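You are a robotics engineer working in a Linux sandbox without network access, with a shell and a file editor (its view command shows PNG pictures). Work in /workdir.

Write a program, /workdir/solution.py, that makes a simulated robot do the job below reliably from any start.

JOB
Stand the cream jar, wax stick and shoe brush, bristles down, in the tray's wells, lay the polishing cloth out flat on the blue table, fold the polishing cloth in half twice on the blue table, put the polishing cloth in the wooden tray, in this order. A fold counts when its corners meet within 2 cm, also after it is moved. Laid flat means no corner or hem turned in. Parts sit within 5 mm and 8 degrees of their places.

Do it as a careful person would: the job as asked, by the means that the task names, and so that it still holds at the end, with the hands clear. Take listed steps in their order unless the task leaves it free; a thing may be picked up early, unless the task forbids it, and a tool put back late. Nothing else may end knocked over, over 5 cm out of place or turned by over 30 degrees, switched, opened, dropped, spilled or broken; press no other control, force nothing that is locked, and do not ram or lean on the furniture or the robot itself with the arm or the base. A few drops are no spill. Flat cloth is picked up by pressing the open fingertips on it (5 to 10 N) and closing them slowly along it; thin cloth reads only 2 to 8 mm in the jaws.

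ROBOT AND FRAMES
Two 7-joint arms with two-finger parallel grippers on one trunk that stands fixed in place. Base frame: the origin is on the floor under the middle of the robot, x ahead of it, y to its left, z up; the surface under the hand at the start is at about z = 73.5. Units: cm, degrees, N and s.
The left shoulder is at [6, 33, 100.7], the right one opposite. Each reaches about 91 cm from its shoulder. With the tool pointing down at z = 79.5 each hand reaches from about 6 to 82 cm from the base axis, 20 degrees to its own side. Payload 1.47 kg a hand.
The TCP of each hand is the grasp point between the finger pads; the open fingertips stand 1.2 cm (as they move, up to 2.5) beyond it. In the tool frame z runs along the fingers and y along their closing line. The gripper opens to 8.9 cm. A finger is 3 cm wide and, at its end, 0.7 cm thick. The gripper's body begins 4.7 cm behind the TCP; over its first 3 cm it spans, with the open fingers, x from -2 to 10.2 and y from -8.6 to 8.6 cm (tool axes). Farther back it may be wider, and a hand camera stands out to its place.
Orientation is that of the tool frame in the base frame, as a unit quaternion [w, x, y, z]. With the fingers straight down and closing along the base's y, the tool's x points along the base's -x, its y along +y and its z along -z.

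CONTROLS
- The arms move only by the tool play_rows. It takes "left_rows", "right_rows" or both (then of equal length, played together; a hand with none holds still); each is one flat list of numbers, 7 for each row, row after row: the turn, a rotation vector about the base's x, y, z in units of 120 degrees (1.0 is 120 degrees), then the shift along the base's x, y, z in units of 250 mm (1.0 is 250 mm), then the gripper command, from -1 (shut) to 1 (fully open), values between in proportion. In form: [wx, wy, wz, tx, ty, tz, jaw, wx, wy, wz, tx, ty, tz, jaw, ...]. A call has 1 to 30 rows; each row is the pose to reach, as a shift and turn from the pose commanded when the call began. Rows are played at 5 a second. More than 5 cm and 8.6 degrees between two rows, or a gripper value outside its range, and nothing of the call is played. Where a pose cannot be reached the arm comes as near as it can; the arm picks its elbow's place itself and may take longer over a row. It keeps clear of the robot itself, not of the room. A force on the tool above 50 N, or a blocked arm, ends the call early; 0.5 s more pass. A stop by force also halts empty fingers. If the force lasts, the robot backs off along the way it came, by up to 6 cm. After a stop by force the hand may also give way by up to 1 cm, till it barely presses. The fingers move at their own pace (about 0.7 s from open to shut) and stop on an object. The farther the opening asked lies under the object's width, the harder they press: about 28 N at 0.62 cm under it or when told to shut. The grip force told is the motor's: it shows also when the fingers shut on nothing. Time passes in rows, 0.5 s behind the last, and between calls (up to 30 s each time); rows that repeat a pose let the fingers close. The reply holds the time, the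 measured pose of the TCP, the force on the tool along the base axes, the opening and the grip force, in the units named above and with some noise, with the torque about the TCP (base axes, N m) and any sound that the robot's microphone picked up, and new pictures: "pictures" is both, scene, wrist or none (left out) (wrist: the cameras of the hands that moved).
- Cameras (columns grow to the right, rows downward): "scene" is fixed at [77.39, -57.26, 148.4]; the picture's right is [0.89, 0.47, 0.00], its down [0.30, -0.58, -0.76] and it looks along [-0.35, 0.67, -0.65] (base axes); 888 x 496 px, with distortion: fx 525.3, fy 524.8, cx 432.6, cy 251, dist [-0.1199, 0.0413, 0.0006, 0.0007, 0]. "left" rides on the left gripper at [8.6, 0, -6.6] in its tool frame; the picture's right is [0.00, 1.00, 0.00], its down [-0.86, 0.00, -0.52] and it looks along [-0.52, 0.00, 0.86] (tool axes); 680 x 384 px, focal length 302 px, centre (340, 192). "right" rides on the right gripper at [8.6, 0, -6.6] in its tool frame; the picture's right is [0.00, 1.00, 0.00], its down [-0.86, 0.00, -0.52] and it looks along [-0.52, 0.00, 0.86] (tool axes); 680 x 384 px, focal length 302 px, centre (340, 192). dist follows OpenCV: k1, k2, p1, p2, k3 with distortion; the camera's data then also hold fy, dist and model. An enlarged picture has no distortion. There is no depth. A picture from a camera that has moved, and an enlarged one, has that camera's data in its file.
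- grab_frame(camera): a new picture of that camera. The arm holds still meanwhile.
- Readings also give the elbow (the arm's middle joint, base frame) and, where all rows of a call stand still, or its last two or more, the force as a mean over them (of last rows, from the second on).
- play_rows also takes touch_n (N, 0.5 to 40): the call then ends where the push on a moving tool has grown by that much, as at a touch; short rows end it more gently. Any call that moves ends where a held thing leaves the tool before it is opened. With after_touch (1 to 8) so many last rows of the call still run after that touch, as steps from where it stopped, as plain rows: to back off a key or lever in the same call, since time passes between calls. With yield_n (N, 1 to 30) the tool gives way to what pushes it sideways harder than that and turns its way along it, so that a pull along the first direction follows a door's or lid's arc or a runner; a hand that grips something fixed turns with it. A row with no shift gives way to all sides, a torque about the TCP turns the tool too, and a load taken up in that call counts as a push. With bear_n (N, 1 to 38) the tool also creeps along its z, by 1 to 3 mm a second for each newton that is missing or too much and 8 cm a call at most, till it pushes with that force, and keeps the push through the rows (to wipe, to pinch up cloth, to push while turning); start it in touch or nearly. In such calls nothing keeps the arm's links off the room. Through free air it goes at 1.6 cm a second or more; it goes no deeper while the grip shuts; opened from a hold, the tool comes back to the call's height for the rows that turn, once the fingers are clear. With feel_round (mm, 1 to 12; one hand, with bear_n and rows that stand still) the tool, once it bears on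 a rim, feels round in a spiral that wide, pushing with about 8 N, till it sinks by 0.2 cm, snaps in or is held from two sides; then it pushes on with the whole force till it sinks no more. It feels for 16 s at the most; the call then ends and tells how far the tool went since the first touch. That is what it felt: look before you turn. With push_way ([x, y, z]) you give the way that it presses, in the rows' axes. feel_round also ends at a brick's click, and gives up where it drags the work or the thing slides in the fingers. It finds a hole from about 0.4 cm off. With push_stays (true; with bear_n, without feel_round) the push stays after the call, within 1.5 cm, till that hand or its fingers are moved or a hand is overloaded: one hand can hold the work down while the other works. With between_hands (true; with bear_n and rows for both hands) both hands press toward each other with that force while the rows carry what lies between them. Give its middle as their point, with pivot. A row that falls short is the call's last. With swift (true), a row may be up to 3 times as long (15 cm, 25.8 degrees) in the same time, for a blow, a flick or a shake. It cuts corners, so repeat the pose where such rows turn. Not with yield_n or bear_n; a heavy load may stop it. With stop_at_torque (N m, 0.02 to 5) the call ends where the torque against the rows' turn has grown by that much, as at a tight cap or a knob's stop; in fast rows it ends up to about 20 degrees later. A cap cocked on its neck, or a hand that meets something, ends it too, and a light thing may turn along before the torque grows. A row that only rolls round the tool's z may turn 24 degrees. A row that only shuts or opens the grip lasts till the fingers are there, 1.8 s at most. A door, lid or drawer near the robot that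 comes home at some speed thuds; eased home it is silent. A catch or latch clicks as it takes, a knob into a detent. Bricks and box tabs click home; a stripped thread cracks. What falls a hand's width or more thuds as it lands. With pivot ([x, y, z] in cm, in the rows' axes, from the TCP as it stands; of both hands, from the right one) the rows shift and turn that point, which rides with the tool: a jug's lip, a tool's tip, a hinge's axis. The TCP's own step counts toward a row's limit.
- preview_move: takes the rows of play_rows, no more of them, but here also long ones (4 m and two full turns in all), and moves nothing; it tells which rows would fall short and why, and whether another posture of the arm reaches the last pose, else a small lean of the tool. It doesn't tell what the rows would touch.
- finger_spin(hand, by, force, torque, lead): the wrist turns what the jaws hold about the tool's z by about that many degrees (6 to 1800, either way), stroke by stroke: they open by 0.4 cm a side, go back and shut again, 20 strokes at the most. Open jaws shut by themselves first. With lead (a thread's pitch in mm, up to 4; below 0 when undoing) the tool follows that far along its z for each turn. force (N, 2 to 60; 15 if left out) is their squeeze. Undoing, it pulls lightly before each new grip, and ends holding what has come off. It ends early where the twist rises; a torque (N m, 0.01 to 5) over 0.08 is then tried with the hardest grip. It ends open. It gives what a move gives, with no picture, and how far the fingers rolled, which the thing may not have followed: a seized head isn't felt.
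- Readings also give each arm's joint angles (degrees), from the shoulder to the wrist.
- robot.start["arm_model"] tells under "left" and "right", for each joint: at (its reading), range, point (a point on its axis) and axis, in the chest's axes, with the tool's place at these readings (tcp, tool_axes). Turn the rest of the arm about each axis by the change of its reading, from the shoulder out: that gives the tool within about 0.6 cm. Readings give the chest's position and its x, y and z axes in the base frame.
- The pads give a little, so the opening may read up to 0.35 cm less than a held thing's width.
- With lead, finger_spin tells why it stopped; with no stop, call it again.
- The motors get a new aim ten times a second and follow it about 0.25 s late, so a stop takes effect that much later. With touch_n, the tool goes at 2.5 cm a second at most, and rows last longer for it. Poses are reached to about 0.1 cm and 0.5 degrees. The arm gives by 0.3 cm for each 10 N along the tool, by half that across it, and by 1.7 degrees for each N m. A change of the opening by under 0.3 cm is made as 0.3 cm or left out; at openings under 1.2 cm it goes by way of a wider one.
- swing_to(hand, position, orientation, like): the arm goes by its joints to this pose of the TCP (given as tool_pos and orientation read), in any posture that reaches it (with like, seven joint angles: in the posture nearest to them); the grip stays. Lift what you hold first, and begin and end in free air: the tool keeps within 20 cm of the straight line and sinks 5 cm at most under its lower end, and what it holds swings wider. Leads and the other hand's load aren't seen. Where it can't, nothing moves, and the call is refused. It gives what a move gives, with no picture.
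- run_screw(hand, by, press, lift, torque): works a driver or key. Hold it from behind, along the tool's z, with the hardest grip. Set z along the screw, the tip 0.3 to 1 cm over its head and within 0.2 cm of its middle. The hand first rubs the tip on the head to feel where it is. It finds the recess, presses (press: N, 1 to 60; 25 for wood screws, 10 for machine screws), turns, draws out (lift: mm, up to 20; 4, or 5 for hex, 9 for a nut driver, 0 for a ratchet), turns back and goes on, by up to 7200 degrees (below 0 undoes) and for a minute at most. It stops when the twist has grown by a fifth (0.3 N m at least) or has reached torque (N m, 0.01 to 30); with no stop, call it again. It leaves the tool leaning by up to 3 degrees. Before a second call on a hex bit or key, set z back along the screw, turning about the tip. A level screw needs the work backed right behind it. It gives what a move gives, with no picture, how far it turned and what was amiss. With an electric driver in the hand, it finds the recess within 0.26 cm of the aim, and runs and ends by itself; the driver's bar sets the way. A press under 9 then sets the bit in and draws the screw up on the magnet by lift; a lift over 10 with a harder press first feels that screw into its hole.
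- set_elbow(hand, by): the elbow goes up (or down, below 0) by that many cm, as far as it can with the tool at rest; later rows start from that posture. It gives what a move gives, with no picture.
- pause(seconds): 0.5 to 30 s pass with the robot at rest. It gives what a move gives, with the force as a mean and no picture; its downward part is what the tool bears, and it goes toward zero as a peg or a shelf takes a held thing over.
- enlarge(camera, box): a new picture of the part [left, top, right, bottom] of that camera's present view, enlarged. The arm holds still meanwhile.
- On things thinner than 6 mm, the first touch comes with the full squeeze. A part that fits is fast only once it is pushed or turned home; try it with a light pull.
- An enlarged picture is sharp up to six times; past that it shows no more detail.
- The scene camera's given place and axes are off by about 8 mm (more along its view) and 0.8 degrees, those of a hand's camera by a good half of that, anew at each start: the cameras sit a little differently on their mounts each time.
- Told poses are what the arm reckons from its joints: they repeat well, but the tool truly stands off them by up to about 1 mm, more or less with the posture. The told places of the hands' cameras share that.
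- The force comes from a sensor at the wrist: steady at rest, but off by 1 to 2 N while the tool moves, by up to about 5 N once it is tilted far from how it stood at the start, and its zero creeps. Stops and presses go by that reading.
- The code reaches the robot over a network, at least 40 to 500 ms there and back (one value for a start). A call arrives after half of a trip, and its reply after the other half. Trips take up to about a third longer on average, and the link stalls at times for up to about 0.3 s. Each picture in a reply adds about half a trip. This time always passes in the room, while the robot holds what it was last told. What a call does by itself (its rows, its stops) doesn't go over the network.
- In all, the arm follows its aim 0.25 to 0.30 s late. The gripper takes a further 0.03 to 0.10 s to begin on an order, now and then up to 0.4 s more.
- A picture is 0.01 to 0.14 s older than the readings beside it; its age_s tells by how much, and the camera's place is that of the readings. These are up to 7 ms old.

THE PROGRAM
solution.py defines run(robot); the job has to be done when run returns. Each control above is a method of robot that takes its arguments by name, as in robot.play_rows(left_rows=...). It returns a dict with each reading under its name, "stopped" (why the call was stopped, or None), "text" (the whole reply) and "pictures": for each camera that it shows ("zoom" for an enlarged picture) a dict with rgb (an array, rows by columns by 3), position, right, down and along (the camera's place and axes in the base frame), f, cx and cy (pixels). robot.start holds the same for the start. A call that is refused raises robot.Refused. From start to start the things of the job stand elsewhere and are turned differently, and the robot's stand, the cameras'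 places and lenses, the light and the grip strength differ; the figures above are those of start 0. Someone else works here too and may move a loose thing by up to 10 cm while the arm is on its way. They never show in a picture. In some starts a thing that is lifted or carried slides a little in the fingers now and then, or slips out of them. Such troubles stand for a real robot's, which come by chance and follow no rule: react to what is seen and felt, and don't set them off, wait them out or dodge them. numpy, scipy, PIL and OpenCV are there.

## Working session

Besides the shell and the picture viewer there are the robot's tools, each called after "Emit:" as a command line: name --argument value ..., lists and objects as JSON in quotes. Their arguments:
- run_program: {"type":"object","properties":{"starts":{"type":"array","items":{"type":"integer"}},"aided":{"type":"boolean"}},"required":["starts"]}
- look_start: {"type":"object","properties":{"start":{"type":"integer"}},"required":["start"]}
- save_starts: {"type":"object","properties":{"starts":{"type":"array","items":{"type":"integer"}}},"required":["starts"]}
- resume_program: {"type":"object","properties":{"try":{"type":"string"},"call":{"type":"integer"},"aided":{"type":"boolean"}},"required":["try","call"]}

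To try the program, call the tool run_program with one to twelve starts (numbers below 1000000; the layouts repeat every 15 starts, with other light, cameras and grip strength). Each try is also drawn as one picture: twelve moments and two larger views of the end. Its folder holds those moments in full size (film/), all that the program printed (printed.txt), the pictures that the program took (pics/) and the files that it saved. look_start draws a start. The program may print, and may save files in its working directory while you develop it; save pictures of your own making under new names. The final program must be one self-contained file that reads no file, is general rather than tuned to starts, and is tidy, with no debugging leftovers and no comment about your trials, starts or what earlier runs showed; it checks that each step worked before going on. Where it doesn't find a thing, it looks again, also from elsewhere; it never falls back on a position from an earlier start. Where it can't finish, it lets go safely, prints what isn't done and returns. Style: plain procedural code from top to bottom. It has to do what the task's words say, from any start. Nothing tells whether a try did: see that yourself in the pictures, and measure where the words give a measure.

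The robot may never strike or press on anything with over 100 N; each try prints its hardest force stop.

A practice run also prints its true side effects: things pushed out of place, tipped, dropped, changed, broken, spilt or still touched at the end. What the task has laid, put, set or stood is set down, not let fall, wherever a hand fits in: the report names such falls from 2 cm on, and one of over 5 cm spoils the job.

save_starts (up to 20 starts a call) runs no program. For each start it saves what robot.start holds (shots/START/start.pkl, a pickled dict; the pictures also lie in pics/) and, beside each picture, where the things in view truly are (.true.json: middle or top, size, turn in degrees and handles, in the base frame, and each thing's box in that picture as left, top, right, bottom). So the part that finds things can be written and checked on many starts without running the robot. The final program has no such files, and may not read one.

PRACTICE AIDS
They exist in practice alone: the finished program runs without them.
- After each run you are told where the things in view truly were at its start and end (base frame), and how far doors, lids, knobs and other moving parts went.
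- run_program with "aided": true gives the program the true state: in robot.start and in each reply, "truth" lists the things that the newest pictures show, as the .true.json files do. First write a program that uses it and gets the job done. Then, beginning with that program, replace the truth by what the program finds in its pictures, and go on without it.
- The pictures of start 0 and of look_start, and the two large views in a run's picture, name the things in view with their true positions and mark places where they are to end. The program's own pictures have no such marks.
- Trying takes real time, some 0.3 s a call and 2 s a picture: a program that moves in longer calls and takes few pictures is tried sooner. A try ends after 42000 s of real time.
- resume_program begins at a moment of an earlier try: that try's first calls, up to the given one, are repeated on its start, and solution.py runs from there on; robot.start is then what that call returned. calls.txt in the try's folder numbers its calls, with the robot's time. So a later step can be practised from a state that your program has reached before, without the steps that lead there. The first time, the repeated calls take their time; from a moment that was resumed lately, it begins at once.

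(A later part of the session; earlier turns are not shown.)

Emit:
run_program --starts '[21,2,4,8,9,12,14,18]' --aided true

```text
start 21: the program ran to its end; ended at 170 s after 93 calls; force stops 0; side effects: none; picture: runs/008_start21/film.png
truly, at the start (base frame, cm): shoe brush middle [70.6, 18.2, 75.2], turned 96.0 degrees; cream jar middle [77.8, 26.6, 75.5], turned 10.0 degrees; wax stick middle [66.6, -8.1, 76.5], turned -152.0 degrees; polishing cloth middle [70.0, -10.6, 75.5], its own corners [[71.4, 2.1, 73.6], [71.2, -10.1, 73.6], [77.7, -22.3, 73.6], [61.8, -7.9, 73.6]], 32% lying open; blue table top [59.0, 0.5, 73.5], turned 0.0 degrees; wooden tray top [48.5, 20.0, 74.1], turned -90.0 degrees; top plate middle [37.2, 59.5, 75.8], turned -90.0 degrees; guide plate middle [29.0, 59.5, 75.3], turned -90.0 degrees; medium punch middle [33.2, 44.0, 76.5], turned -90.0 degrees; medium punch middle [37.6, 44.0, 76.5], turned -90.0 degrees; die base middle [46.5, 59.5, 78.6], turned -90.0 degrees; ninth strap end middle [58.6, -38.8, 82.3], turned to 125.0 degrees (shut 0.0, open 125.0); large punch middle [42.0, 44.0, 76.5], turned -90.0 degrees; small punch middle [35.4, 40.0, 76.5], turned -90.0 degrees; medium punch middle [46.4, 44.0, 76.5], turned -90.0 degrees; small punch middle [39.8, 40.0, 76.5], turned -90.0 degrees
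truly, at the end (base frame, cm): shoe brush middle [61.8, 24.6, 75.8], turned 90.0 degrees; cream jar middle [61.8, 17.0, 76.1], turned -68.0 degrees; wax stick middle [61.5, 12.4, 77.0], turned -103.0 degrees; polishing cloth middle [65.6, 3.4, 75.1], its own corners [[67.6, 6.9, 73.6], [70.7, -2.0, 73.6], [58.7, -12.5, 73.6], [60.9, 11.4, 75.8]], 40% lying open; blue table top [59.0, 0.5, 73.5], turned 0.0 degrees; wooden tray top [48.5, 20.0, 74.1], turned -90.0 degrees; ninth strap end middle [58.6, -38.8, 82.3], turned to 125.0 degrees (shut 0.0, open 125.0); first strap end middle [62.2, -38.3, 82.2], turned to 125.0 degrees (shut 0.0, open 125.0); second strap end middle [64.5, -38.3, 82.2], turned to 125.0 degrees (shut 0.0, open 125.0); third strap end middle [67.0, -38.7, 82.2], turned to 125.0 degrees (shut 0.0, open 125.0); wooden tray middle [52.0, 20.0, 74.8], turned -90.0 degrees; fourth strap end middle [68.9, -41.2, 82.2], turned to 125.0 degrees (shut 0.0, open 125.0); eighth strap end middle [58.6, -45.2, 82.3], turned to 125.0 degrees (shut 0.0, open 125.0); fifth strap end middle [67.5, -43.8, 82.2], turned to 125.0 degrees (shut 0.0, open 125.0); seventh strap end middle [62.9, -45.6, 82.2], turned to 125.0 degrees (shut 0.0, open 125.0); sixth strap end middle [65.4, -45.2, 82.2], turned to 125.0 degrees (shut 0.0, open 125.0)
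truly, parts that move: ninth strap end turns from 0 (shut) to 125 (open) degrees: 125 at the start, 125 to 125 on the way, 125 at the end; first strap end turns from 0 (shut) to 125 (open) degrees: 125 at the start, 125 to 125 on the way, 125 at the end; second strap end turns from 0 (shut) to 125 (open) degrees: 125 at the start, 125 to 125 on the way, 125 at the end; eighth strap end turns from 0 (shut) to 125 (open) degrees: 125 at the start, 125 to 125 on the way, 125 at the end; third strap end turns from 0 (shut) to 125 (open) degrees: 125 at the start, 125 to 125 on the way, 125 at the end; fourth strap end turns from 0 (shut) to 125 (open) degrees: 125 at the start, 125 to 125 on the way, 125 at the end; fifth strap end turns from 0 (shut) to 125 (open) degrees: 125 at the start, 125 to 125 on the way, 125 at the end; seventh strap end turns from 0 (shut) to 125 (open) degrees: 125 at the start, 125 to 125 on the way, 125 at the end
Not done: wax stick

start 2: the program ran to its end; ended at 140 s after 81 calls; force stops 0; side effects: none; picture: runs/008_start2/film.png
truly, at the start (base frame, cm): shoe brush middle [65.9, 1.7, 75.2], turned 147.0 degrees; cream jar middle [70.6, 29.3, 75.5], turned 35.0 degrees; wax stick middle [69.6, 22.3, 76.4], turned -26.0 degrees; polishing cloth middle [81.1, -12.8, 75.2], its own corners [[78.6, -1.9, 73.6], [81.9, -11.7, 73.6], [87.3, -21.4, 68.1], [73.6, -14.4, 73.6]], 19% lying open; blue table top [59.0, 0.5, 73.5], turned 0.0 degrees; wooden tray top [48.5, 20.0, 74.1], turned -90.0 degrees; top plate middle [37.2, 59.5, 75.8], turned -90.0 degrees; guide plate middle [29.0, 59.5, 75.3], turned -90.0 degrees; rib rest middle [29.0, 59.5, 74.1], turned -90.0 degrees; medium punch middle [33.2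, 44.0, 76.5], turned -90.0 degrees; die base middle [46.5, 59.5, 78.6], turned -90.0 degrees; medium punch middle [37.6, 44.0, 76.5], turned -90.0 degrees; large punch middle [42.0, 44.0, 76.5], turned -90.0 degrees; small punch middle [35.4, 40.0, 76.5], turned -90.0 degrees; medium punch middle [46.4, 44.0, 76.5], turned -90.0 degrees; small punch middle [39.8, 40.0, 76.5], turned -90.0 degrees
truly, at the end (base frame, cm): shoe brush middle [61.8, 24.7, 75.8], turned 90.0 degrees; cream jar middle [61.7, 16.9, 76.1], turned -49.0 degrees; wax stick middle [61.7, 12.1, 77.0], turned -115.0 degrees; polishing cloth middle [81.1, -12.8, 75.2], its own corners [[78.6, -1.9, 73.6], [81.9, -11.7, 73.6], [87.3, -21.4, 68.1], [73.6, -14.4, 73.6]], 19% lying open; blue table top [59.0, 0.5, 73.5], turned 0.0 degrees; wooden tray top [48.5, 20.0, 74.1], turned -90.0 degrees; ninth strap end middle [58.6, -38.8, 82.3], turned to 125.0 degrees (shut 0.0, open 125.0); first strap end middle [62.2, -38.3, 82.2], turned to 125.0 degrees (shut 0.0, open 125.0); second strap end middle [64.5, -38.3, 82.2], turned to 125.0 degrees (shut 0.0, open 125.0); third strap end middle [67.0, -38.7, 82.2], turned to 125.0 degrees (shut 0.0, open 125.0); wooden tray middle [52.0, 20.0, 74.8], turned -90.0 degrees; fourth strap end middle [68.9, -41.2, 82.2], turned to 125.0 degrees (shut 0.0, open 125.0); eighth strap end middle [58.6, -45.2, 82.3], turned to 125.0 degrees (shut 0.0, open 125.0); fifth strap end middle [67.5, -43.8, 82.2], turned to 125.0 degrees (shut 0.0, open 125.0); seventh strap end middle [62.9, -45.6, 82.2], turned to 125.0 degrees (shut 0.0, open 125.0); sixth strap end middle [65.4, -45.2, 82.2], turned to 125.0 degrees (shut 0.0, open 125.0)
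truly, parts that move: ninth strap end turns from 0 (shut) to 125 (open) degrees: 125 at the start, 125 to 125 on the way, 125 at the end; first strap end turns from 0 (shut) to 125 (open) degrees: 125 at the start, 125 to 125 on the way, 125 at the end; eighth strap end turns from 0 (shut) to 125 (open) degrees: 125 at the start, 125 to 125 on the way, 125 at the end; fifth strap end turns from 0 (shut) to 125 (open) degrees: 125 at the start, 125 to 125 on the way, 125 at the end; seventh strap end turns from 0 (shut) to 125 (open) degrees: 125 at the start, 125 to 125 on the way, 125 at the end; sixth strap end turns from 0 (shut) to 125 (open) degrees: 125 at the start, 125 to 125 on the way, 125 at the end; second strap end turns from 0 (shut) to 125 (open) degrees: 125 at the start, 125 to 125 on the way, 125 at the end; third strap end turns from 0 (shut) to 125 (open) degrees: 125 at the start, 125 to 125 on the way, 125 at the end

start 4: the program ran to its end; ended at 146 s after 78 calls; force stops 0; side effects: none; picture: runs/008_start4/film.png
truly, at the start (base frame, cm): shoe brush middle [74.9, 19.0, 75.2], turned 50.0 degrees; cream jar middle [66.7, 6.1, 75.5], turned 164.0 degrees; wax stick middle [69.4, 30.2, 76.4], turned -64.0 degrees; polishing cloth middle [76.6, -6.1, 75.2], its own corners [[73.5, 3.8, 73.6], [76.9, -4.7, 73.6], [86.9, -15.0, 73.4], [70.6, -2.5, 73.8]], 20% lying open; blue table top [59.0, 5.5, 73.5], turned 0.0 degrees; wooden tray top [48.5, 25.0, 74.1], turned -90.0 degrees; small punch middle [44.2, 45.0, 76.5], turned -90.0 degrees; medium punch middle [48.6, 45.0, 76.5], turned -90.0 degrees; small punch middle [39.8, 45.0, 76.5], turned -90.0 degrees; medium punch middle [46.4, 49.0, 76.5], turned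 -90.0 degrees; small punch middle [50.8, 49.0, 76.5], turned -90.0 degrees; ninth strap end middle [58.6, -33.8, 82.3], turned to 125.0 degrees (shut 0.0, open 125.0); large punch middle [42.0, 49.0, 76.5], turned -90.0 degrees; wooden tray middle [52.0, 25.0, 74.8], turned -90.0 degrees; medium punch middle [37.6, 49.0, 76.5], turned -90.0 degrees; punch rack middle [42.0, 47.0, 74.6], turned -90.0 degrees
truly, at the end (base frame, cm): shoe brush middle [61.8, 29.9, 75.8], turned -90.0 degrees; cream jar middle [61.8, 22.0, 76.1], turned 75.0 degrees; wax stick middle [61.8, 17.1, 77.0], turned -153.0 degrees; polishing cloth middle [76.6, -6.1, 75.2], its own corners [[73.5, 3.8, 73.6], [76.9, -4.7, 73.6], [86.9, -15.0, 73.4], [70.6, -2.5, 73.8]], 20% lying open; blue table top [59.0, 5.5, 73.5], turned 0.0 degrees; wooden tray top [48.5, 25.0, 74.1], turned -90.0 degrees; ninth strap end middle [58.6, -33.8, 82.3], turned to 125.0 degrees (shut 0.0, open 125.0); first strap end middle [62.2, -33.3, 82.2], turned to 125.0 degrees (shut 0.0, open 125.0); second strap end middle [64.5, -33.3, 82.2], turned to 125.0 degrees (shut 0.0, open 125.0); third strap end middle [67.0, -33.7, 82.2], turned to 125.0 degrees (shut 0.0, open 125.0); fourth strap end middle [68.9, -36.2, 82.2], turned to 125.0 degrees (shut 0.0, open 125.0); eighth strap end middle [58.6, -40.2, 82.3], turned to 125.0 degrees (shut 0.0, open 125.0); fifth strap end middle [67.5, -38.8, 82.2], turned to 125.0 degrees (shut 0.0, open 125.0); seventh strap end middle [62.9, -40.6, 82.2], turned to 125.0 degrees (shut 0.0, open 125.0); wooden tray middle [52.0, 25.0, 74.8], turned -90.0 degrees; sixth strap end middle [65.4, -40.2, 82.2], turned to 125.0 degrees (shut 0.0, open 125.0)
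truly, parts that move: ninth strap end turns from 0 (shut) to 125 (open) degrees: 125 at the start, 125 to 125 on the way, 125 at the end; first strap end turns from 0 (shut) to 125 (open) degrees: 125 at the start, 125 to 125 on the way, 125 at the end; eighth strap end turns from 0 (shut) to 125 (open) degrees: 125 at the start, 125 to 125 on the way, 125 at the end; second strap end turns from 0 (shut) to 125 (open) degrees: 125 at the start, 125 to 125 on the way, 125 at the end; third strap end turns from 0 (shut) to 125 (open) degrees: 125 at the start, 125 to 125 on the way, 125 at the end; seventh strap end turns from 0 (shut) to 125 (open) degrees: 125 at the start, 125 to 125 on the way, 125 at the end; sixth strap end turns from 0 (shut) to 125 (open) degrees: 125 at the start, 125 to 125 on the way, 125 at the end; fourth strap end turns from 0 (shut) to 125 (open) degrees: 125 at the start, 125 to 125 on the way, 125 at the end

start 8: the program ran to its end; ended at 275 s after 155 calls; force stops 0; side effects: none; picture: runs/008_start8/film.png
truly, at the start (base frame, cm): shoe brush middle [74.1, 33.0, 75.2], turned 0.0 degrees; cream jar middle [76.7, 25.4, 75.5], turned 70.0 degrees; wax stick middle [67.9, -3.2, 76.4], turned -76.0 degrees; polishing cloth middle [75.5, -14.8, 75.8], its own corners [[79.1, -4.2, 73.8], [73.7, -15.1, 73.6], [82.7, -23.8, 74.2], [74.1, -9.1, 75.7]], 17% lying open; blue table top [59.0, 0.5, 73.5], turned 0.0 degrees; wooden tray top [48.5, 20.0, 74.1], turned -90.0 degrees; top plate middle [37.2, 59.5, 75.8], turned -90.0 degrees; guide plate middle [29.0, 59.5, 75.3], turned -90.0 degrees; rib rest middle [29.0, 59.5, 74.1], turned -90.0 degrees; die base middle [46.5, 59.5, 78.6], turned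 -90.0 degrees; medium punch middle [33.2, 44.0, 76.5], turned -90.0 degrees; medium punch middle [37.6, 44.0, 76.5], turned -90.0 degrees; large punch middle [42.0, 44.0, 76.5], turned -90.0 degrees; small punch middle [35.4, 40.0, 76.5], turned -90.0 degrees; medium punch middle [46.4, 44.0, 76.5], turned -90.0 degrees; small punch middle [39.8, 40.0, 76.5], turned -90.0 degrees
truly, at the end (base frame, cm): shoe brush middle [62.4, 25.1, 75.9], turned 89.0 degrees; cream jar middle [62.3, 16.9, 76.1], turned -22.0 degrees; wax stick middle [62.2, 12.1, 77.0], turned -167.0 degrees; polishing cloth middle [75.5, -14.8, 75.8], its own corners [[79.1, -4.2, 73.8], [73.7, -15.1, 73.6], [82.7, -23.8, 74.2], [74.1, -9.1, 75.7]], 17% lying open; blue table top [59.0, 0.5, 73.5], turned 0.0 degrees; wooden tray top [49.2, 20.4, 74.1], turned -92.0 degrees; ninth strap end middle [58.6, -38.8, 82.3], turned to 125.0 degrees (shut 0.0, open 125.0); first strap end middle [62.2, -38.3, 82.2], turned to 125.0 degrees (shut 0.0, open 125.0); second strap end middle [64.5, -38.3, 82.2], turned to 125.0 degrees (shut 0.0, open 125.0); third strap end middle [67.0, -38.7, 82.2], turned to 125.0 degrees (shut 0.0, open 125.0); wooden tray middle [52.7, 20.3, 74.8], turned -92.0 degrees; fourth strap end middle [68.9, -41.2, 82.2], turned to 125.0 degrees (shut 0.0, open 125.0); eighth strap end middle [58.6, -45.2, 82.3], turned to 125.0 degrees (shut 0.0, open 125.0); fifth strap end middle [67.5, -43.8, 82.2], turned to 125.0 degrees (shut 0.0, open 125.0); seventh strap end middle [62.9, -45.6, 82.2], turned to 125.0 degrees (shut 0.0, open 125.0); sixth strap end middle [65.4, -45.2, 82.2], turned to 125.0 degrees (shut 0.0, open 125.0)
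truly, parts that move: ninth strap end turns from 0 (shut) to 125 (open) degrees: 125 at the start, 125 to 125 on the way, 125 at the end; first strap end turns from 0 (shut) to 125 (open) degrees: 125 at the start, 125 to 125 on the way, 125 at the end; second strap end turns from 0 (shut) to 125 (open) degrees: 125 at the start, 125 to 125 on the way, 125 at the end; eighth strap end turns from 0 (shut) to 125 (open) degrees: 125 at the start, 125 to 125 on the way, 125 at the end; third strap end turns from 0 (shut) to 125 (open) degrees: 125 at the start, 125 to 125 on the way, 125 at the end; fourth strap end turns from 0 (shut) to 125 (open) degrees: 125 at the start, 125 to 125 on the way, 125 at the end; fifth strap end turns from 0 (shut) to 125 (open) degrees: 125 at the start, 125 to 125 on the way, 125 at the end; seventh strap end turns from 0 (shut) to 125 (open) degrees: 125 at the start, 125 to 125 on the way, 125 at the end

start 9: the program ran to its end; ended at 175 s after 78 calls; force stops 0; side effects: none; picture: runs/008_start9/film.png
truly, at the start (base frame, cm): shoe brush middle [78.4, 19.6, 75.2], turned 92.0 degrees; cream jar middle [70.7, 5.9, 75.5], turned 95.0 degrees; wax stick middle [68.9, -0.1, 76.4], turned 51.0 degrees; polishing cloth middle [68.3, -14.4, 75.5], its own corners [[66.0, -3.7, 73.6], [67.8, -12.7, 73.6], [77.4, -23.2, 73.6], [61.4, -13.5, 73.6]], 25% lying open; blue table top [59.0, 0.5, 73.5], turned 0.0 degrees; wooden tray top [48.5, 20.0, 74.1], turned -90.0 degrees; small punch middle [44.2, 40.0, 76.5], turned -90.0 degrees; medium punch middle [48.6, 40.0, 76.5], turned -90.0 degrees; wooden tray middle [52.0, 20.0, 74.8], turned -90.0 degrees; small punch middle [39.8, 40.0, 76.5],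 turned -90.0 degrees; small punch middle [35.4, 40.0, 76.5], turned -90.0 degrees; small punch middle [50.8, 44.0, 76.5], turned -90.0 degrees; medium punch middle [46.4, 44.0, 76.5], turned -90.0 degrees; large punch middle [42.0, 44.0, 76.5], turned -90.0 degrees; medium punch middle [37.6, 44.0, 76.5], turned -90.0 degrees; punch rack middle [42.0, 42.0, 74.6], turned -90.0 degrees
truly, at the end (base frame, cm): shoe brush middle [61.6, 24.6, 75.8], turned 89.0 degrees; cream jar middle [61.7, 16.8, 76.1], turned -25.0 degrees; wax stick middle [61.7, 12.1, 77.0], turned -53.0 degrees; polishing cloth middle [68.3, -14.4, 75.5], its own corners [[66.0, -3.7, 73.6], [67.8, -12.7, 73.6], [77.4, -23.2, 73.6], [61.4, -13.5, 73.6]], 25% lying open; blue table top [59.0, 0.5, 73.5], turned 0.0 degrees; wooden tray top [48.5, 20.0, 74.1], turned -90.0 degrees; ninth strap end middle [58.6, -38.8, 82.3], turned to 125.0 degrees (shut 0.0, open 125.0); second strap end middle [64.5, -38.3, 82.2], turned to 125.0 degrees (shut 0.0, open 125.0); third strap end middle [67.0, -38.7, 82.2], turned to 125.0 degrees (shut 0.0, open 125.0); wooden tray middle [52.0, 20.0, 74.8], turned -90.0 degrees; fourth strap end middle [68.9, -41.2, 82.2], turned to 125.0 degrees (shut 0.0, open 125.0); eighth strap end middle [58.6, -45.2, 82.3], turned to 125.0 degrees (shut 0.0, open 125.0); fifth strap end middle [67.5, -43.8, 82.2], turned to 125.0 degrees (shut 0.0, open 125.0); seventh strap end middle [62.9, -45.6, 82.2], turned to 125.0 degrees (shut 0.0, open 125.0); sixth strap end middle [65.4, -45.2, 82.2], turned to 125.0 degrees (shut 0.0, open 125.0); moulded upper middle [61.2, -42.1, 78.1], turned 0.0 degrees
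truly, parts that move: ninth strap end turns from 0 (shut) to 125 (open) degrees: 125 at the start, 125 to 125 on the way, 125 at the end; first strap end turns from 0 (shut) to 125 (open) degrees: 125 at the start, 125 to 125 on the way, 125 at the end; eighth strap end turns from 0 (shut) to 125 (open) degrees: 125 at the start, 125 to 125 on the way, 125 at the end; third strap end turns from 0 (shut) to 125 (open) degrees: 125 at the start, 125 to 125 on the way, 125 at the end; fourth strap end turns from 0 (shut) to 125 (open) degrees: 125 at the start, 125 to 125 on the way, 125 at the end; fifth strap end turns from 0 (shut) to 125 (open) degrees: 125 at the start, 125 to 125 on the way, 125 at the end; seventh strap end turns from 0 (shut) to 125 (open) degrees: 125 at the start, 125 to 125 on the way, 125 at the end; sixth strap end turns from 0 (shut) to 125 (open) degrees: 125 at the start, 125 to 125 on the way, 125 at the end

start 12: the program ran to its end; ended at 166 s after 91 calls; force stops 0; side effects: none; picture: runs/008_start12/film.png
truly, at the start (base frame, cm): shoe brush middle [76.9, -9.8, 75.2], turned -32.0 degrees; cream jar middle [72.2, 18.8, 75.5], turned -43.0 degrees; wax stick middle [74.6, 28.5, 76.4], turned -138.0 degrees; polishing cloth middle [67.2, -11.2, 75.8], its own corners [[68.8, 0.6, 74.0], [66.4, -11.3, 73.6], [74.5, -16.0, 73.6], [65.5, -5.5, 77.9]], 18% lying open; blue table top [59.0, 0.5, 73.5], turned 0.0 degrees; wooden tray top [48.5, 20.0, 74.1], turned -90.0 degrees; top plate middle [37.2, 59.5, 75.8], turned -90.0 degrees; guide plate middle [29.0, 59.5, 75.3], turned -90.0 degrees; ninth strap end middle [58.6, -38.8, 82.3], turned to 125.0 degrees (shut 0.0, open 125.0); medium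 punch middle [33.2, 44.0, 76.5], turned -90.0 degrees; medium punch middle [37.6, 44.0, 76.5], turned -90.0 degrees; die base middle [46.5, 59.5, 78.6], turned -90.0 degrees; first strap end middle [62.2, -38.3, 82.2], turned to 125.0 degrees (shut 0.0, open 125.0); large punch middle [42.0, 44.0, 76.5], turned -90.0 degrees; small punch middle [35.4, 40.0, 76.5], turned -90.0 degrees; medium punch middle [46.4, 44.0, 76.5], turned -90.0 degrees
truly, at the end (base frame, cm): shoe brush middle [61.8, 24.8, 75.8], turned 91.0 degrees; cream jar middle [61.3, 16.7, 76.9], turned -163.0 degrees; wax stick middle [61.8, 12.2, 77.0], turned 134.0 degrees; polishing cloth middle [67.2, -11.2, 75.8], its own corners [[68.8, 0.6, 74.0], [66.4, -11.3, 73.6], [74.5, -16.0, 73.6], [65.5, -5.5, 77.9]], 18% lying open; blue table top [59.0, 0.5, 73.5], turned 0.0 degrees; wooden tray top [48.5, 20.0, 74.1], turned -90.0 degrees; ninth strap end middle [58.6, -38.8, 82.3], turned to 125.0 degrees (shut 0.0, open 125.0); first strap end middle [62.2, -38.3, 82.2], turned to 125.0 degrees (shut 0.0, open 125.0); second strap end middle [64.5, -38.3, 82.2], turned to 125.0 degrees (shut 0.0, open 125.0); third strap end middle [67.0, -38.7, 82.2], turned to 125.0 degrees (shut 0.0, open 125.0); wooden tray middle [52.0, 20.0, 74.8], turned -90.0 degrees; fourth strap end middle [68.9, -41.2, 82.2], turned to 125.0 degrees (shut 0.0, open 125.0); eighth strap end middle [58.6, -45.2, 82.3], turned to 125.0 degrees (shut 0.0, open 125.0); fifth strap end middle [67.5, -43.8, 82.2], turned to 125.0 degrees (shut 0.0, open 125.0); seventh strap end middle [62.9, -45.6, 82.2], turned to 125.0 degrees (shut 0.0, open 125.0); sixth strap end middle [65.4, -45.2, 82.2], turned to 125.0 degrees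 (shut 0.0, open 125.0)
truly, parts that move: ninth strap end turns from 0 (shut) to 125 (open) degrees: 125 at the start, 125 to 125 on the way, 125 at the end; first strap end turns from 0 (shut) to 125 (open) degrees: 125 at the start, 125 to 125 on the way, 125 at the end; second strap end turns from 0 (shut) to 125 (open) degrees: 125 at the start, 125 to 125 on the way, 125 at the end; eighth strap end turns from 0 (shut) to 125 (open) degrees: 125 at the start, 125 to 125 on the way, 125 at the end; third strap end turns from 0 (shut) to 125 (open) degrees: 125 at the start, 125 to 125 on the way, 125 at the end; seventh strap end turns from 0 (shut) to 125 (open) degrees: 125 at the start, 125 to 125 on the way, 125 at the end; sixth strap end turns from 0 (shut) to 125 (open) degrees: 125 at the start, 125 to 125 on the way, 125 at the end; fourth strap end turns from 0 (shut) to 125 (open) degrees: 125 at the start, 125 to 125 on the way, 125 at the end
Not done: cream jar

start 14: the program ran to its end; ended at 188 s after 85 calls; force stops 2, the hardest at 220 N; side effects: none; picture: runs/008_start14/film.png
truly, at the start (base frame, cm): shoe brush middle [73.4, 25.8, 75.2], turned -177.0 degrees; cream jar middle [74.3, 32.4, 75.5], turned 174.0 degrees; wax stick middle [66.2, -4.9, 76.4], turned 50.0 degrees; polishing cloth middle [75.0, 0.0, 75.8], its own corners [[72.2, 10.0, 73.6], [72.5, -1.1, 73.6], [84.3, -7.2, 75.3], [70.6, 2.5, 73.7]], 17% lying open; blue table top [59.0, 5.5, 73.5], turned 0.0 degrees; wooden tray top [48.5, 25.0, 74.1], turned -90.0 degrees; guide plate middle [29.0, 64.5, 75.3], turned -90.0 degrees; top plate middle [37.2, 64.5, 75.8], turned -90.0 degrees; medium punch middle [33.2, 49.0, 76.5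], turned -90.0 degrees; medium punch middle [37.6, 49.0, 76.5], turned -90.0 degrees; small punch middle [35.4, 45.0, 76.5], turned -90.0 degrees; large punch middle [42.0, 49.0, 76.5], turned -90.0 degrees; small punch middle [39.8, 45.0, 76.5], turned -90.0 degrees; die base middle [46.5, 64.5, 78.6], turned -90.0 degrees; eighth strap end middle [58.6, -40.2, 82.3], turned to 125.0 degrees (shut 0.0, open 125.0); medium punch middle [46.4, 49.0, 76.5], turned -90.0 degrees
truly, at the end (base frame, cm): shoe brush middle [61.8, 29.9, 75.8], turned -90.0 degrees; cream jar middle [61.8, 21.8, 76.1], turned 76.0 degrees; wax stick middle [61.7, 17.2, 77.0], turned -41.0 degrees; polishing cloth middle [75.0, 0.0, 75.8], its own corners [[72.2, 10.0, 73.6], [72.5, -1.1, 73.6], [84.3, -7.2, 75.3], [70.6, 2.5, 73.7]], 17% lying open; blue table top [59.0, 5.5, 73.5], turned 0.0 degrees; wooden tray top [48.5, 25.0, 74.1], turned -90.0 degrees; ninth strap end middle [58.6, -33.8, 82.3], turned to 125.0 degrees (shut 0.0, open 125.0); first strap end middle [62.2, -33.3, 82.2], turned to 125.0 degrees (shut 0.0, open 125.0); second strap end middle [64.5, -33.3, 82.2], turned to 125.0 degrees (shut 0.0, open 125.0); third strap end middle [67.0, -33.7, 82.2], turned to 125.0 degrees (shut 0.0, open 125.0); fourth strap end middle [68.9, -36.2, 82.2], turned to 125.0 degrees (shut 0.0, open 125.0); eighth strap end middle [58.6, -40.2, 82.3], turned to 125.0 degrees (shut 0.0, open 125.0); fifth strap end middle [67.5, -38.8, 82.2], turned to 125.0 degrees (shut 0.0, open 125.0); seventh strap end middle [62.9, -40.6, 82.2], turned to 125.0 degrees (shut 0.0, open 125.0); wooden tray middle [52.0, 25.0, 74.8], turned -90.0 degrees; sixth strap end middle [65.4, -40.2,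 82.2], turned to 125.0 degrees (shut 0.0, open 125.0)
truly, parts that move: eighth strap end turns from 0 (shut) to 125 (open) degrees: 125 at the start, 125 to 125 on the way, 125 at the end; ninth strap end turns from 0 (shut) to 125 (open) degrees: 125 at the start, 125 to 125 on the way, 125 at the end; first strap end turns from 0 (shut) to 125 (open) degrees: 125 at the start, 125 to 125 on the way, 125 at the end; second strap end turns from 0 (shut) to 125 (open) degrees: 125 at the start, 125 to 125 on the way, 125 at the end; third strap end turns from 0 (shut) to 125 (open) degrees: 125 at the start, 125 to 125 on the way, 125 at the end; seventh strap end turns from 0 (shut) to 125 (open) degrees: 125 at the start, 125 to 125 on the way, 125 at the end; sixth strap end turns from 0 (shut) to 125 (open) degrees: 125 at the start, 125 to 125 on the way, 125 at the end; fourth strap end turns from 0 (shut) to 125 (open) degrees: 125 at the start, 125 to 125 on the way, 125 at the end

start 18: the program ran to its end; ended at 188 s after 93 calls; force stops 0; side effects: none; picture: runs/008_start18/film.png
truly, at the start (base frame, cm): shoe brush middle [75.7, -3.3, 75.2], turned -40.0 degrees; cream jar middle [71.9, -20.2, 75.5], turned 167.0 degrees; wax stick middle [52.4, -11.0, 76.4], turned 103.0 degrees; polishing cloth middle [67.2, -18.1, 75.4], its own corners [[65.7, -7.0, 73.6], [68.6, -16.3, 73.6], [76.6, -29.5, 74.0], [58.5, -17.2, 73.7]], 29% lying open; blue table top [59.0, -9.5, 73.5], turned 0.0 degrees; wooden tray top [48.5, 10.0, 74.1], turned -90.0 degrees; ninth strap end middle [58.6, -48.8, 82.3], turned to 125.0 degrees (shut 0.0, open 125.0); first strap end middle [62.2, -48.3, 82.2], turned to 125.0 degrees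 (shut 0.0, open 125.0); second strap end middle [64.5, -48.3, 82.2], turned to 125.0 degrees (shut 0.0, open 125.0); eighth strap end middle [58.6, -55.2, 82.3], turned to 125.0 degrees (shut 0.0, open 125.0); third strap end middle [67.0, -48.7, 82.2], turned to 125.0 degrees (shut 0.0, open 125.0); seventh strap end middle [62.9, -55.6, 82.2], turned to 125.0 degrees (shut 0.0, open 125.0); moulded upper middle [61.2, -52.1, 78.1], turned 0.0 degrees; sixth strap end middle [65.4, -55.2, 82.2], turned to 125.0 degrees (shut 0.0, open 125.0); fourth strap end middle [68.9, -51.2, 82.2], turned to 125.0 degrees (shut 0.0, open 125.0); fifth strap end middle [67.5, -53.8, 82.2], turned to 125.0 degrees (shut 0.0, open 125.0)
truly, at the end (base frame, cm): shoe brush middle [61.7, 14.7, 75.8], turned -90.0 degrees; cream jar middle [61.8, 7.1, 76.1], turned -118.0 degrees; wax stick middle [61.7, 2.1, 77.0], turned 14.0 degrees; polishing cloth middle [67.3, -18.1, 75.3], its own corners [[65.7, -7.0, 73.6], [68.6, -16.3, 73.6], [76.6, -29.5, 73.9], [58.5, -17.3, 73.7]], 30% lying open; blue table top [59.0, -9.5, 73.5], turned 0.0 degrees; wooden tray top [48.5, 10.0, 74.1], turned -90.0 degrees; medium punch middle [48.6, 30.0, 76.5], turned -90.0 degrees; small punch middle [50.8, 34.0, 76.5], turned -90.0 degrees; small punch middle [44.2, 30.0, 76.5], turned -90.0 degrees; wooden tray middle [52.0, 10.0, 74.8], turned -90.0 degrees; medium punch middle [46.4, 34.0, 76.5], turned -90.0 degrees; small punch middle [39.8, 30.0, 76.5], turned -90.0 degrees; large punch middle [42.0, 34.0, 76.5], turned -90.0 degrees; punch rack middle [42.0, 32.0, 74.6], turned -90.0 degrees; ninth strap end middle [58.6, -48.8, 82.3], turned to 125.0 degrees (shut 0.0, open 125.0);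 small punch middle [35.4, 30.0, 76.5], turned -90.0 degrees
truly, parts that move: ninth strap end turns from 0 (shut) to 125 (open) degrees: 125 at the start, 125 to 125 on the way, 125 at the end; first strap end turns from 0 (shut) to 125 (open) degrees: 125 at the start, 125 to 125 on the way, 125 at the end; second strap end turns from 0 (shut) to 125 (open) degrees: 125 at the start, 125 to 125 on the way, 125 at the end; eighth strap end turns from 0 (shut) to 125 (open) degrees: 125 at the start, 125 to 125 on the way, 125 at the end; third strap end turns from 0 (shut) to 125 (open) degrees: 125 at the start, 125 to 125 on the way, 125 at the end; seventh strap end turns from 0 (shut) to 125 (open) degrees: 125 at the start, 125 to 125 on the way, 125 at the end; sixth strap end turns from 0 (shut) to 125 (open) degrees: 125 at the start, 125 to 125 on the way, 125 at the end; fourth strap end turns from 0 (shut) to 125 (open) degrees: 125 at the start, 125 to 125 on the way, 125 at the end
```

```bash
cd /workdir; f(){ sed 's/np.float64//g; s/array//g; s/  */ /g' | cut -c1-170; }; for s in 14 12 8; do echo == $s; grep -E '!!|hold|in well|grip|lower|plan|carry' runs/008_start$s/log.txt | f | head -34; done
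```

```text
== 14
[48/28 #19] plan cream jar ((0.0), ('left', ((-90.0), 0, 0), 6.800000000000001))
[66/43 #27] plan cream jar ((0.308641975308642), ('left', ((0.0), 10, 0), 6.800000000000001))
[75/47 #29] !! stops so far: 1, the hardest at 220 N
[75/47 #29] !! stopped in row 9 (left hand): the force on the tool passed its limit at 220 N (the readings are from after the stop); the commanded pose is now the measure
[77/49 #31] !! stops so far: 2, the hardest at 220 N
[77/49 #31] !! stopped in row 4 (left hand): the force on the tool passed its limit at 66 N (the readings are from after the stop); the commanded pose is now the measured
[84/53 #33] !! stops so far: 2, the hardest at 220 N
[86/55 #34] !! stops so far: 2, the hardest at 220 N
[86/55 #34] gripped 4.36 23.0 [-0.3 0. 0.1]
[86/56 #35] hold [0.01 0. 0. ] 0.89 [79.33 34.03 75.46] [79.3, 34.0, 75.5] 0
[86/56 #35] carry at 4.8
[89/57 #36] !! stops so far: 2, the hardest at 220 N
[93/61 #37] !! stops so far: 2, the hardest at 220 N
[93/62 #38] see_hold same [ 0. -0.02 0. ] 0.86 free [-0. 0.07 -0.1 ] 0.39 0.89 TRUE [-0.03 -0.03 0.02] 0
[95/63 #39] !! stops so far: 2, the hardest at 220 N
[98/66 #40] !! stops so far: 2, the hardest at 220 N
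[98/66 #40] lower [0. 0.] 0.33 [-0.4 0.3 0.8] [0.01, -0.02, -0.01] 4.32
[100/68 #41] !! stops so far: 2, the hardest at 220 N
[103/69 #42] !! stops so far: 2, the hardest at 220 N
[103/70 #43] in well cream jar [ 0.1 -0.12 0. ] 0.94 [61.8, 21.9, 76.1] 0
[108/73 #44] !! stops so far: 2, the hardest at 220 N
[108/76 #46] plan wax stick ((0.308641975308642), ('left', ((0.0), 10, 0), 4.6))
[114/79 #47] !! stops so far: 2, the hardest at 220 N
[117/81 #48] !! stops so far: 2, the hardest at 220 N
[120/83 #50] !! stops so far: 2, the hardest at 220 N
[123/85 #52] !! stops so far: 2, the hardest at 220 N
[126/87 #53] !! stops so far: 2, the hardest at 220 N
[126/87 #53] gripped 2.16 24.5 [ 0. -0.1 0.1]
[126/88 #54] hold [0.01 0. 0. ] 1.0 [66.11 -4.82 76.36] [66.2, -4.8, 76.4] 0
[126/88 #54] carry at 5.8
[129/90 #55] !! stops so far: 2, the hardest at 220 N
[133/93 #56] !! stops so far: 2, the hardest at 220 N
[133/94 #57] see_hold same [ 0. 0.03 -0. ] 1.0 free [-0. -0.04 0.1 ] 0.09 1.0 TRUE [ 0.06 -0.06 0.11] 0
[135/96 #58] !! stops so far: 2, the hardest at 220 N
== 12
[45/25 #20] plan cream jar ((0.0), ('left', ((0.0), 0, 0), 6.800000000000001))
[54/32 #25] plan cream jar ((0.308641975308642), ('left', ((0.0), 10, 0), 6.800000000000001))
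[64/39 #31] gripped 4.37 23.5 [-0.4 0.3 0.6]
[64/40 #32] hold [-0.01 0. 0. ] 0.98 [78.3 26.71 75.49] [78.3, 26.7, 75.5] 0
[64/40 #32] carry at 7.8
[70/45 #34] !! stopped in row 14 (left hand): the held thing left the tool; the commanded pose is now the measured one
[73/48 #37] in well cream jar [ 0.2 -0.01 0. ] 0.2 [61.6, 16.7, 76.9] 31
[94/73 #52] plan wax stick ((0.0), ('left', ((0.0), 0, 0), 4.6))
[110/84 #59] gripped 2.16 27.3 [-0.1 0.2 0.4]
[110/85 #60] hold [-0.06 0. 0. ] 1.0 [74.41 28.46 76.39] [74.6, 28.5, 76.4] 0
[110/85 #60] carry at 3.8
[115/90 #63] see_hold same [-0. 0.01 -0. ] 0.97 free [ 0. -0.31 0.52] 2.39 0.9 TRUE [ 0.08 -0.16 0.01] 0
[120/95 #65] lower [0. 0.] 0.02 [0.1 0.2 0.5] [-0.05, -0.03, -0.01] 2.16
[124/98 #68] in well wax stick [ 0.07 -0.01 0. ] 0.74 [61.8, 12.2, 77.0] 0
[129/104 #71] plan shoe brush ((3.300754248524708), ('left', ((-31.47711306429892), 30, 0), 5.8))
[145/114 #78] gripped 3.4 26.8 [-0.2 1.6 0. ]
[145/114 #79] hold [ 0.03 -0.02 0. ] 0.41 [76.95 -9.8 75.24] [76.9, -9.8, 75.3] 0
[145/114 #79] carry at 9.8
[152/122 #82] see_hold same [0. 0.01 0.01] 0.69 free [0. 0.23 0.4 ] 0.11 0.86 TRUE [0.05 0.03 0.02] 0
[157/126 #84] lower [0. 0.] 0.0 [ 0. -0.4 0.6] [0.04, -0.02, -0.02] 3.4
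[161/129 #87] in well shoe brush [0.06 0.05 0. ] 0.67 [61.8, 24.8, 75.8] 0
== 8
[43/27 #19] plan cream jar ((0.308641975308642), ('left', ((0.0), 10, 0), 6.800000000000001))
[56/39 #27] plan cream jar ((0.0), ('left', ((0.0), 0, 0), 6.800000000000001))
[71/48 #34] gripped 4.35 26.1 [0. 0. 0.]
[71/49 #35] hold [-0.03 0. 0. ] 0.76 [71.26 18.92 75.5 ] [71.3, 18.9, 75.5] 0
[71/49 #35] carry at 3.8
[76/54 #38] see_hold same [ 0. -0.03 0. ] 0.91 free [-0. 0.05 -0.04] 0.85 0.87 TRUE [-0.04 -0.05 -0.01] 0
[81/58 #40] lower [0. 0.] 0.0 [ 0.6 -0.1 -0.1] [-0.01, 0.04, -0.01] 4.35
[86/61 #43] in well cream jar [ 0.05 -0.06 0. ] 0.85 [61.8, 16.9, 76.1] 0
[90/67 #46] plan wax stick ((0.308641975308642), ('left', ((0.0), 10, 0), 4.6))
[106/77 #53] gripped 2.11 23.5 [-0.4 -0.7 -0.1]
[106/77 #54] hold [-0.01 0. 0. ] 0.91 [67.85 -3.22 76.4 ] [67.9, -3.2, 76.4] 0
[106/77 #54] carry at 5.8
[111/83 #57] see_hold same [ 0. -0.02 0. ] 0.91 free [ 0. -0.08 0.14] 0.44 1.0 TRUE [ 0.03 -0.07 -0.01] 0
[116/87 #59] lower [0. 0.] 0.02 [-0.1 0.5 0.3] [-0.04, -0.03, 0.01] 2.11
[120/90 #62] in well wax stick [-0.01 -0.12 0. ] 0.63 [61.8, 12.1, 77.0] 0
[124/96 #65] plan shoe brush ((13.148239488497035), ('left', ((0.15471041293182403), 0, 20), 4.8))
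[132/101 #68] plan shoe brush ((0.9679999999999729), ('left', ((89.8118011059248), 0, 0), 5.8))
[144/110 #74] gripped 2.4 0.7 [-1. -0.8 0.1]
[150/116 #78] plan shoe brush ((13.35395400877311), ('left', ((0.32436488699852556), 0, 20), 4.8))
[158/122 #81] plan shoe brush ((0.9679999999999729), ('left', ((89.11833520595472), 0, 0), 5.8))
[170/130 #87] gripped 2.37 0.6 [-0.9 -0.8 0.2]
[176/137 #91] plan shoe brush ((13.262341091363988), ('left', ((0.22361764332058884), 0, 20), 4.8))
[190/149 #99] plan shoe brush ((13.35250288688743), ('left', ((-0.07193091705326947), 0, 20), 4.8))
[197/155 #102] plan shoe brush ((0.9679999999999729), ('left', ((88.18913370116812), 0, 0), 5.8))
[204/161 #106] plan shoe brush ((9.524261668031523), ('left', ((-0.5751856050039982), 0, 16), 4.8))
[216/169 #112] gripped 3.68 26.0 [ 0.6 -0.6 -0.1]
[216/170 #113] hold [ 0.05 -0. 0. ] 0.57 [74.1 33.34 75.3 ] [74.1, 33.1, 75.3] 0
[216/170 #113] carry at 10.8
[223/176 #116] see_hold same [-0. -0.1 -0. ] 0.5 free [0. 0.07 0.42] -0.25 0.6 TRUE [ 0.26 -0.03 -0. ] 16
[226/179 #118] lower [0. 0.] 1.58 [ 0.1 -0.2 -0.2] [0.04, 0.05, 0.0] 3.68
[230/183 #121] lower [0.2 0. ] 1.66 [0.2 0.1 0.2] [0.03, 0.02, 0.01] 3.68
[234/186 #124] lower [0.1 0.17] 1.61 [ 0.3 0.1 -0.5] [-0.03, 0.07, 0.0] 3.68
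[238/190 #127] lower [-0.1 0.17] 1.6 [-0.2 -0.4 0.3] [0.09, 0.04, 0.02] 3.68
[242/194 #130] lower [-0.2 0. ] 1.55 [-0.7 -0.1 0.2] [0.01, -0.05, -0.01] 3.68
```

```bash
cd /workdir; f(){ sed 's/np.float64//g; s/array//g; s/  */ /g' | cut -c1-190; }; sed -n 8,22p runs/008_start14/log.txt | f; sed -n 26,40p runs/008_start14/calls.txt | tr '\n' ';'; ls runs/008_start14/film runs/008_start14/pics | grep png | head -34 | tr '\n' ' '; grep -E 'close shoe|search shoe' runs/008_start8/log.txt | f | sed -n 3,9p;  grep -E '!!|hold|in well|grip|lower|plan|carry' runs/008_start21/log.txt | f | sed -n 8,17p; grep -h -E 'left the|see_hold' runs/008_start{2,4,9,18}/log.txt | f
```

```text
[48/28 #19] plan cream jar ((0.0), ('left', ((-90.0), 0, 0), 6.800000000000001))
[58/34 #22] close cream jar [74.25 32.41 73.46] 0.0 0.89 [74.3, 32.4, 75.5] 174.0
[61/36 #24] close cream jar [74.24 32.12 73.46] 0.0 0.02 [79.3, 33.9, 75.5] 170.0
[61/36 #24] search cream jar (([83.51, 25.27]), 0.16) (([57.75, 35.95]), 0.29) (([73.29, 40.15]), 0.11)
[66/40 #27] tray [51.97 25.01 0.13] 0.91
[66/41 #27] search cream jar (([79.36, 34.01]), 0.9) (([67.76, 42.52]), 0.06) (([56.53, 38.09]), 0.1) (([ 39.51, -28.47]), 0.07) (([ 83.55, -27.79]), 0.16) (([ 70.87, -28.11]), 0.03)
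[66/41 #27] search wax stick (([66.23, -4.92]), 0.85) (([66.2 , -4.76]), 0.85)
[66/42 #27] search shoe brush (([73.45, 25.91]), 1.0) (([70.2 , 38.32]), 0.27) (([ 40.49, -24.11]), 0.02) (([62.08, 12.86]), 0.2) (([ 81.49, -28.2 ]), 0.13) (([ 38.61, -30.83]), 0.03)
[66/43 #27] plan cream jar ((0.308641975308642), ('left', ((0.0), 10, 0), 6.800000000000001))
[75/47 #29] !! stops so far: 1, the hardest at 220 N
[75/47 #29] !! stopped in row 9 (left hand): the force on the tool passed its limit at 220 N (the readings are from after the stop); the commanded pose is now the measured one
[75/48 #30] close cream jar [79.32 33.93 73.46] 0.0 0.97 [79.3, 33.9, 75.5] 170.0
[77/49 #31] !! stops so far: 2, the hardest at 220 N
[77/49 #31] !! stopped in row 4 (left hand): the force on the tool passed its limit at 66 N (the readings are from after the stop); the commanded pose is now the measured one
[77/50 #32] close cream jar [79.32 33.95 73.46] 0.0 0.97 [79.3, 33.9, 75.5] 170.0
26 66.2 s play_rows;27 66.6 s grab_frame;28 67.2 s grab_frame;29 72.3 s play_rows;30 75.2 s play_rows;31 75.6 s grab_frame;32 77.4 s play_rows;33 77.9 s grab_frame;34 83.7 s play_rows;35 86.2 s play_rows;36 86.6 s grab_frame;37 88.7 s play_rows;38 92.7 s play_rows;39 93.1 s grab_frame;40 94.9 s play_rows;00_0s.png 01_12s.png 02_32s.png 03_48s.png 04_66s.png 05_77s.png 06_98s.png 07_114s.png 08_133s.png 09_149s.png 10_178s.png 11_188s.png 000_left.png 000_right.png 000_scene.png 004_left.png 005_right.png 014_left.png 016_left.png 021_right.png 023_right.png 026_left.png 027_right.png 031_left.png 034_left.png 037_left.png 038_right.png 042_left.png 045_left.png 049_left.png 053_left.png 059_left.png 062_left.png 063_right.png [90/66 #46] search shoe brush (([74.16, 33.2 ]), 0.36) (([74.13, 35.69]), 0.23) (([40.73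, 33.66]), 0.24) (([ 39.37, -35.17]), 0.02) (([ 41.3 , -32.97]), 0.36) (([62.17, 8.73]), 0.23)
[124/95 #65] search shoe brush (([74.12, 33.14]), 0.29) (([74.01, 35.68]), 0.29) (([65.69, 33.97]), 0.46) (([ 38.87, -35.11]), 0.02) (([ 82.89, -33.05]), 0.29) (([ 41.61, -32.83]), 0.21)
[132/100 #68] close shoe brush [65.4 33.98 73.5 ] -0.32 0.4 [74.1, 33.0, 75.2] 0.0
[132/101 #68] search shoe brush (([65.59, 24.78]), 0.54) (([71.29, 33.93]), 0.2) (([48.3 , 34.51]), 0.17)
[137/104 #70] close shoe brush [65.28 25.53 73.5 ] 89.82 0.45 [74.1, 33.0, 75.2] 0.0
[139/106 #72] close shoe brush [65.1 25.65 73.5 ] 94.33 0.43 [74.1, 33.0, 75.2] 0.0
[150/116 #78] search shoe brush (([74.17, 33.27]), 0.37) (([73.67, 35.69]), 0.21) (([65.7 , 34.02]), 0.5) (([ 39.14, -35.39]), 0.06) (([ 42.06, -32.52]), 0.1) (([ 82.49, -32.9 ]), 0.21)
[79/53 #39] in well cream jar [0.04 0.03 0. ] 0.84 [61.8, 17.0, 76.1] 0
[83/61 #42] plan wax stick ((12.496141975308642), ('right', ((30.0), 10, 0), 4.6))
[102/87 #49] gripped 2.16 26.3 [ 0.1 0.1 -0.1]
[102/88 #50] hold [0. 0. 0.] 0.7 [66.29 -8.19 76.39] [66.6, -7.9, 76.5] 2
[102/88 #50] carry at 9.8
[108/112 #53] see_hold same [-0. 0.07 0.01] 0.48 free [-0. 0.18 0.18] -3.24 0.97 TRUE [-0.06 0.26 0.17] 3
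[112/134 #55] lower [0. 0.] 0.61 [ 0.2 -0.3 -0.3] [0.03, 0.06, 0.01] 2.16
[116/150 #58] in well wax stick [-0.27 0.18 0. ] 0.31 [61.5, 12.4, 77.0] 0
[136/173 #73] plan shoe brush ((0.0), ('left', ((-84.0538918853365), 0, 0), 5.8))
[152/184 #80] gripped 3.4 27.0 [-0.3 0. -0.1]
[64/40 #34] see_hold same [-0. 0.01 -0. ] 1.0 free [ 0. 0.04 -0.03] 0.28 0.98 TRUE [-0.03 -0. -0.04] 0
[96/67 #53] see_hold same [-0. 0.02 0. ] 0.88 free [ 0. -0.04 0.03] -0.27 0.88 TRUE [ 0. -0.06 0.05] 0
[127/93 #72] see_hold same [ 0. -0.01 0. ] 0.85 free [ 0. -0.13 0.12] -1.61 0.95 TRUE [0.04 0.03 0.02] 0
[65/41 #31] see_hold same [-0. 0.05 0. ] 0.8 free [-0. 0.15 -0.05] 0.96 0.85 TRUE [0.03 0.04 0.07] 1
[98/69 #50] see_hold same [-0. 0.02 -0. ] 0.94 free [-0. 0.01 -0.02] -0.47 0.94 TRUE [ 0. -0.09 0. ] 0
[132/98 #69] see_hold same [ 0. -0.08 0.01] 0.61 free [ 0. -0.37 0.25] -0.22 0.67 TRUE [ 0.03 -0.06 -0.01] 1
[77/44 #31] see_hold same [-0. -0.05 0.01] 0.87 free [-0. -0.01 -0.05] 0.01 0.91 TRUE [ 0.07 -0.13 0.01] 0
[119/83 #50] see_hold same [ 0. 0.02 -0. ] 0.93 free [-0. -0.04 0.05] -0.37 1.0 TRUE [ 0.01 -0.18 0.08] 0
[158/117 #69] see_hold same [ 0. 0.01 -0. ] 0.75 free [ 0. -0.02 -0.06] 3.83 0.64 TRUE [-0.08 -0.14 0.06] 4
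[72/56 #31] see_hold same [-0. 0.03 0. ] 0.63 free [ 0. -0.08 -0.19] -0.42 0.92 TRUE [-0.09 0.31 -0.06] 1
[112/88 #50] see_hold same [ 0. -0.09 0. ] 0.84 free [ 0.01 -0.41 0.58] 2.66 0.87 TRUE [ 0.13 0.04 -0.06] 1
[144/114 #67] !! stopped in row 5 (left hand): the held thing left the tool; the commanded pose is now the measured one
[172/138 #84] see_hold same [ 0. -0.06 0.02] 0.68 free [-0. 0.03 -0.16] 2.08 0.79 TRUE [ 0.04 0.02 -0.12] 0
```

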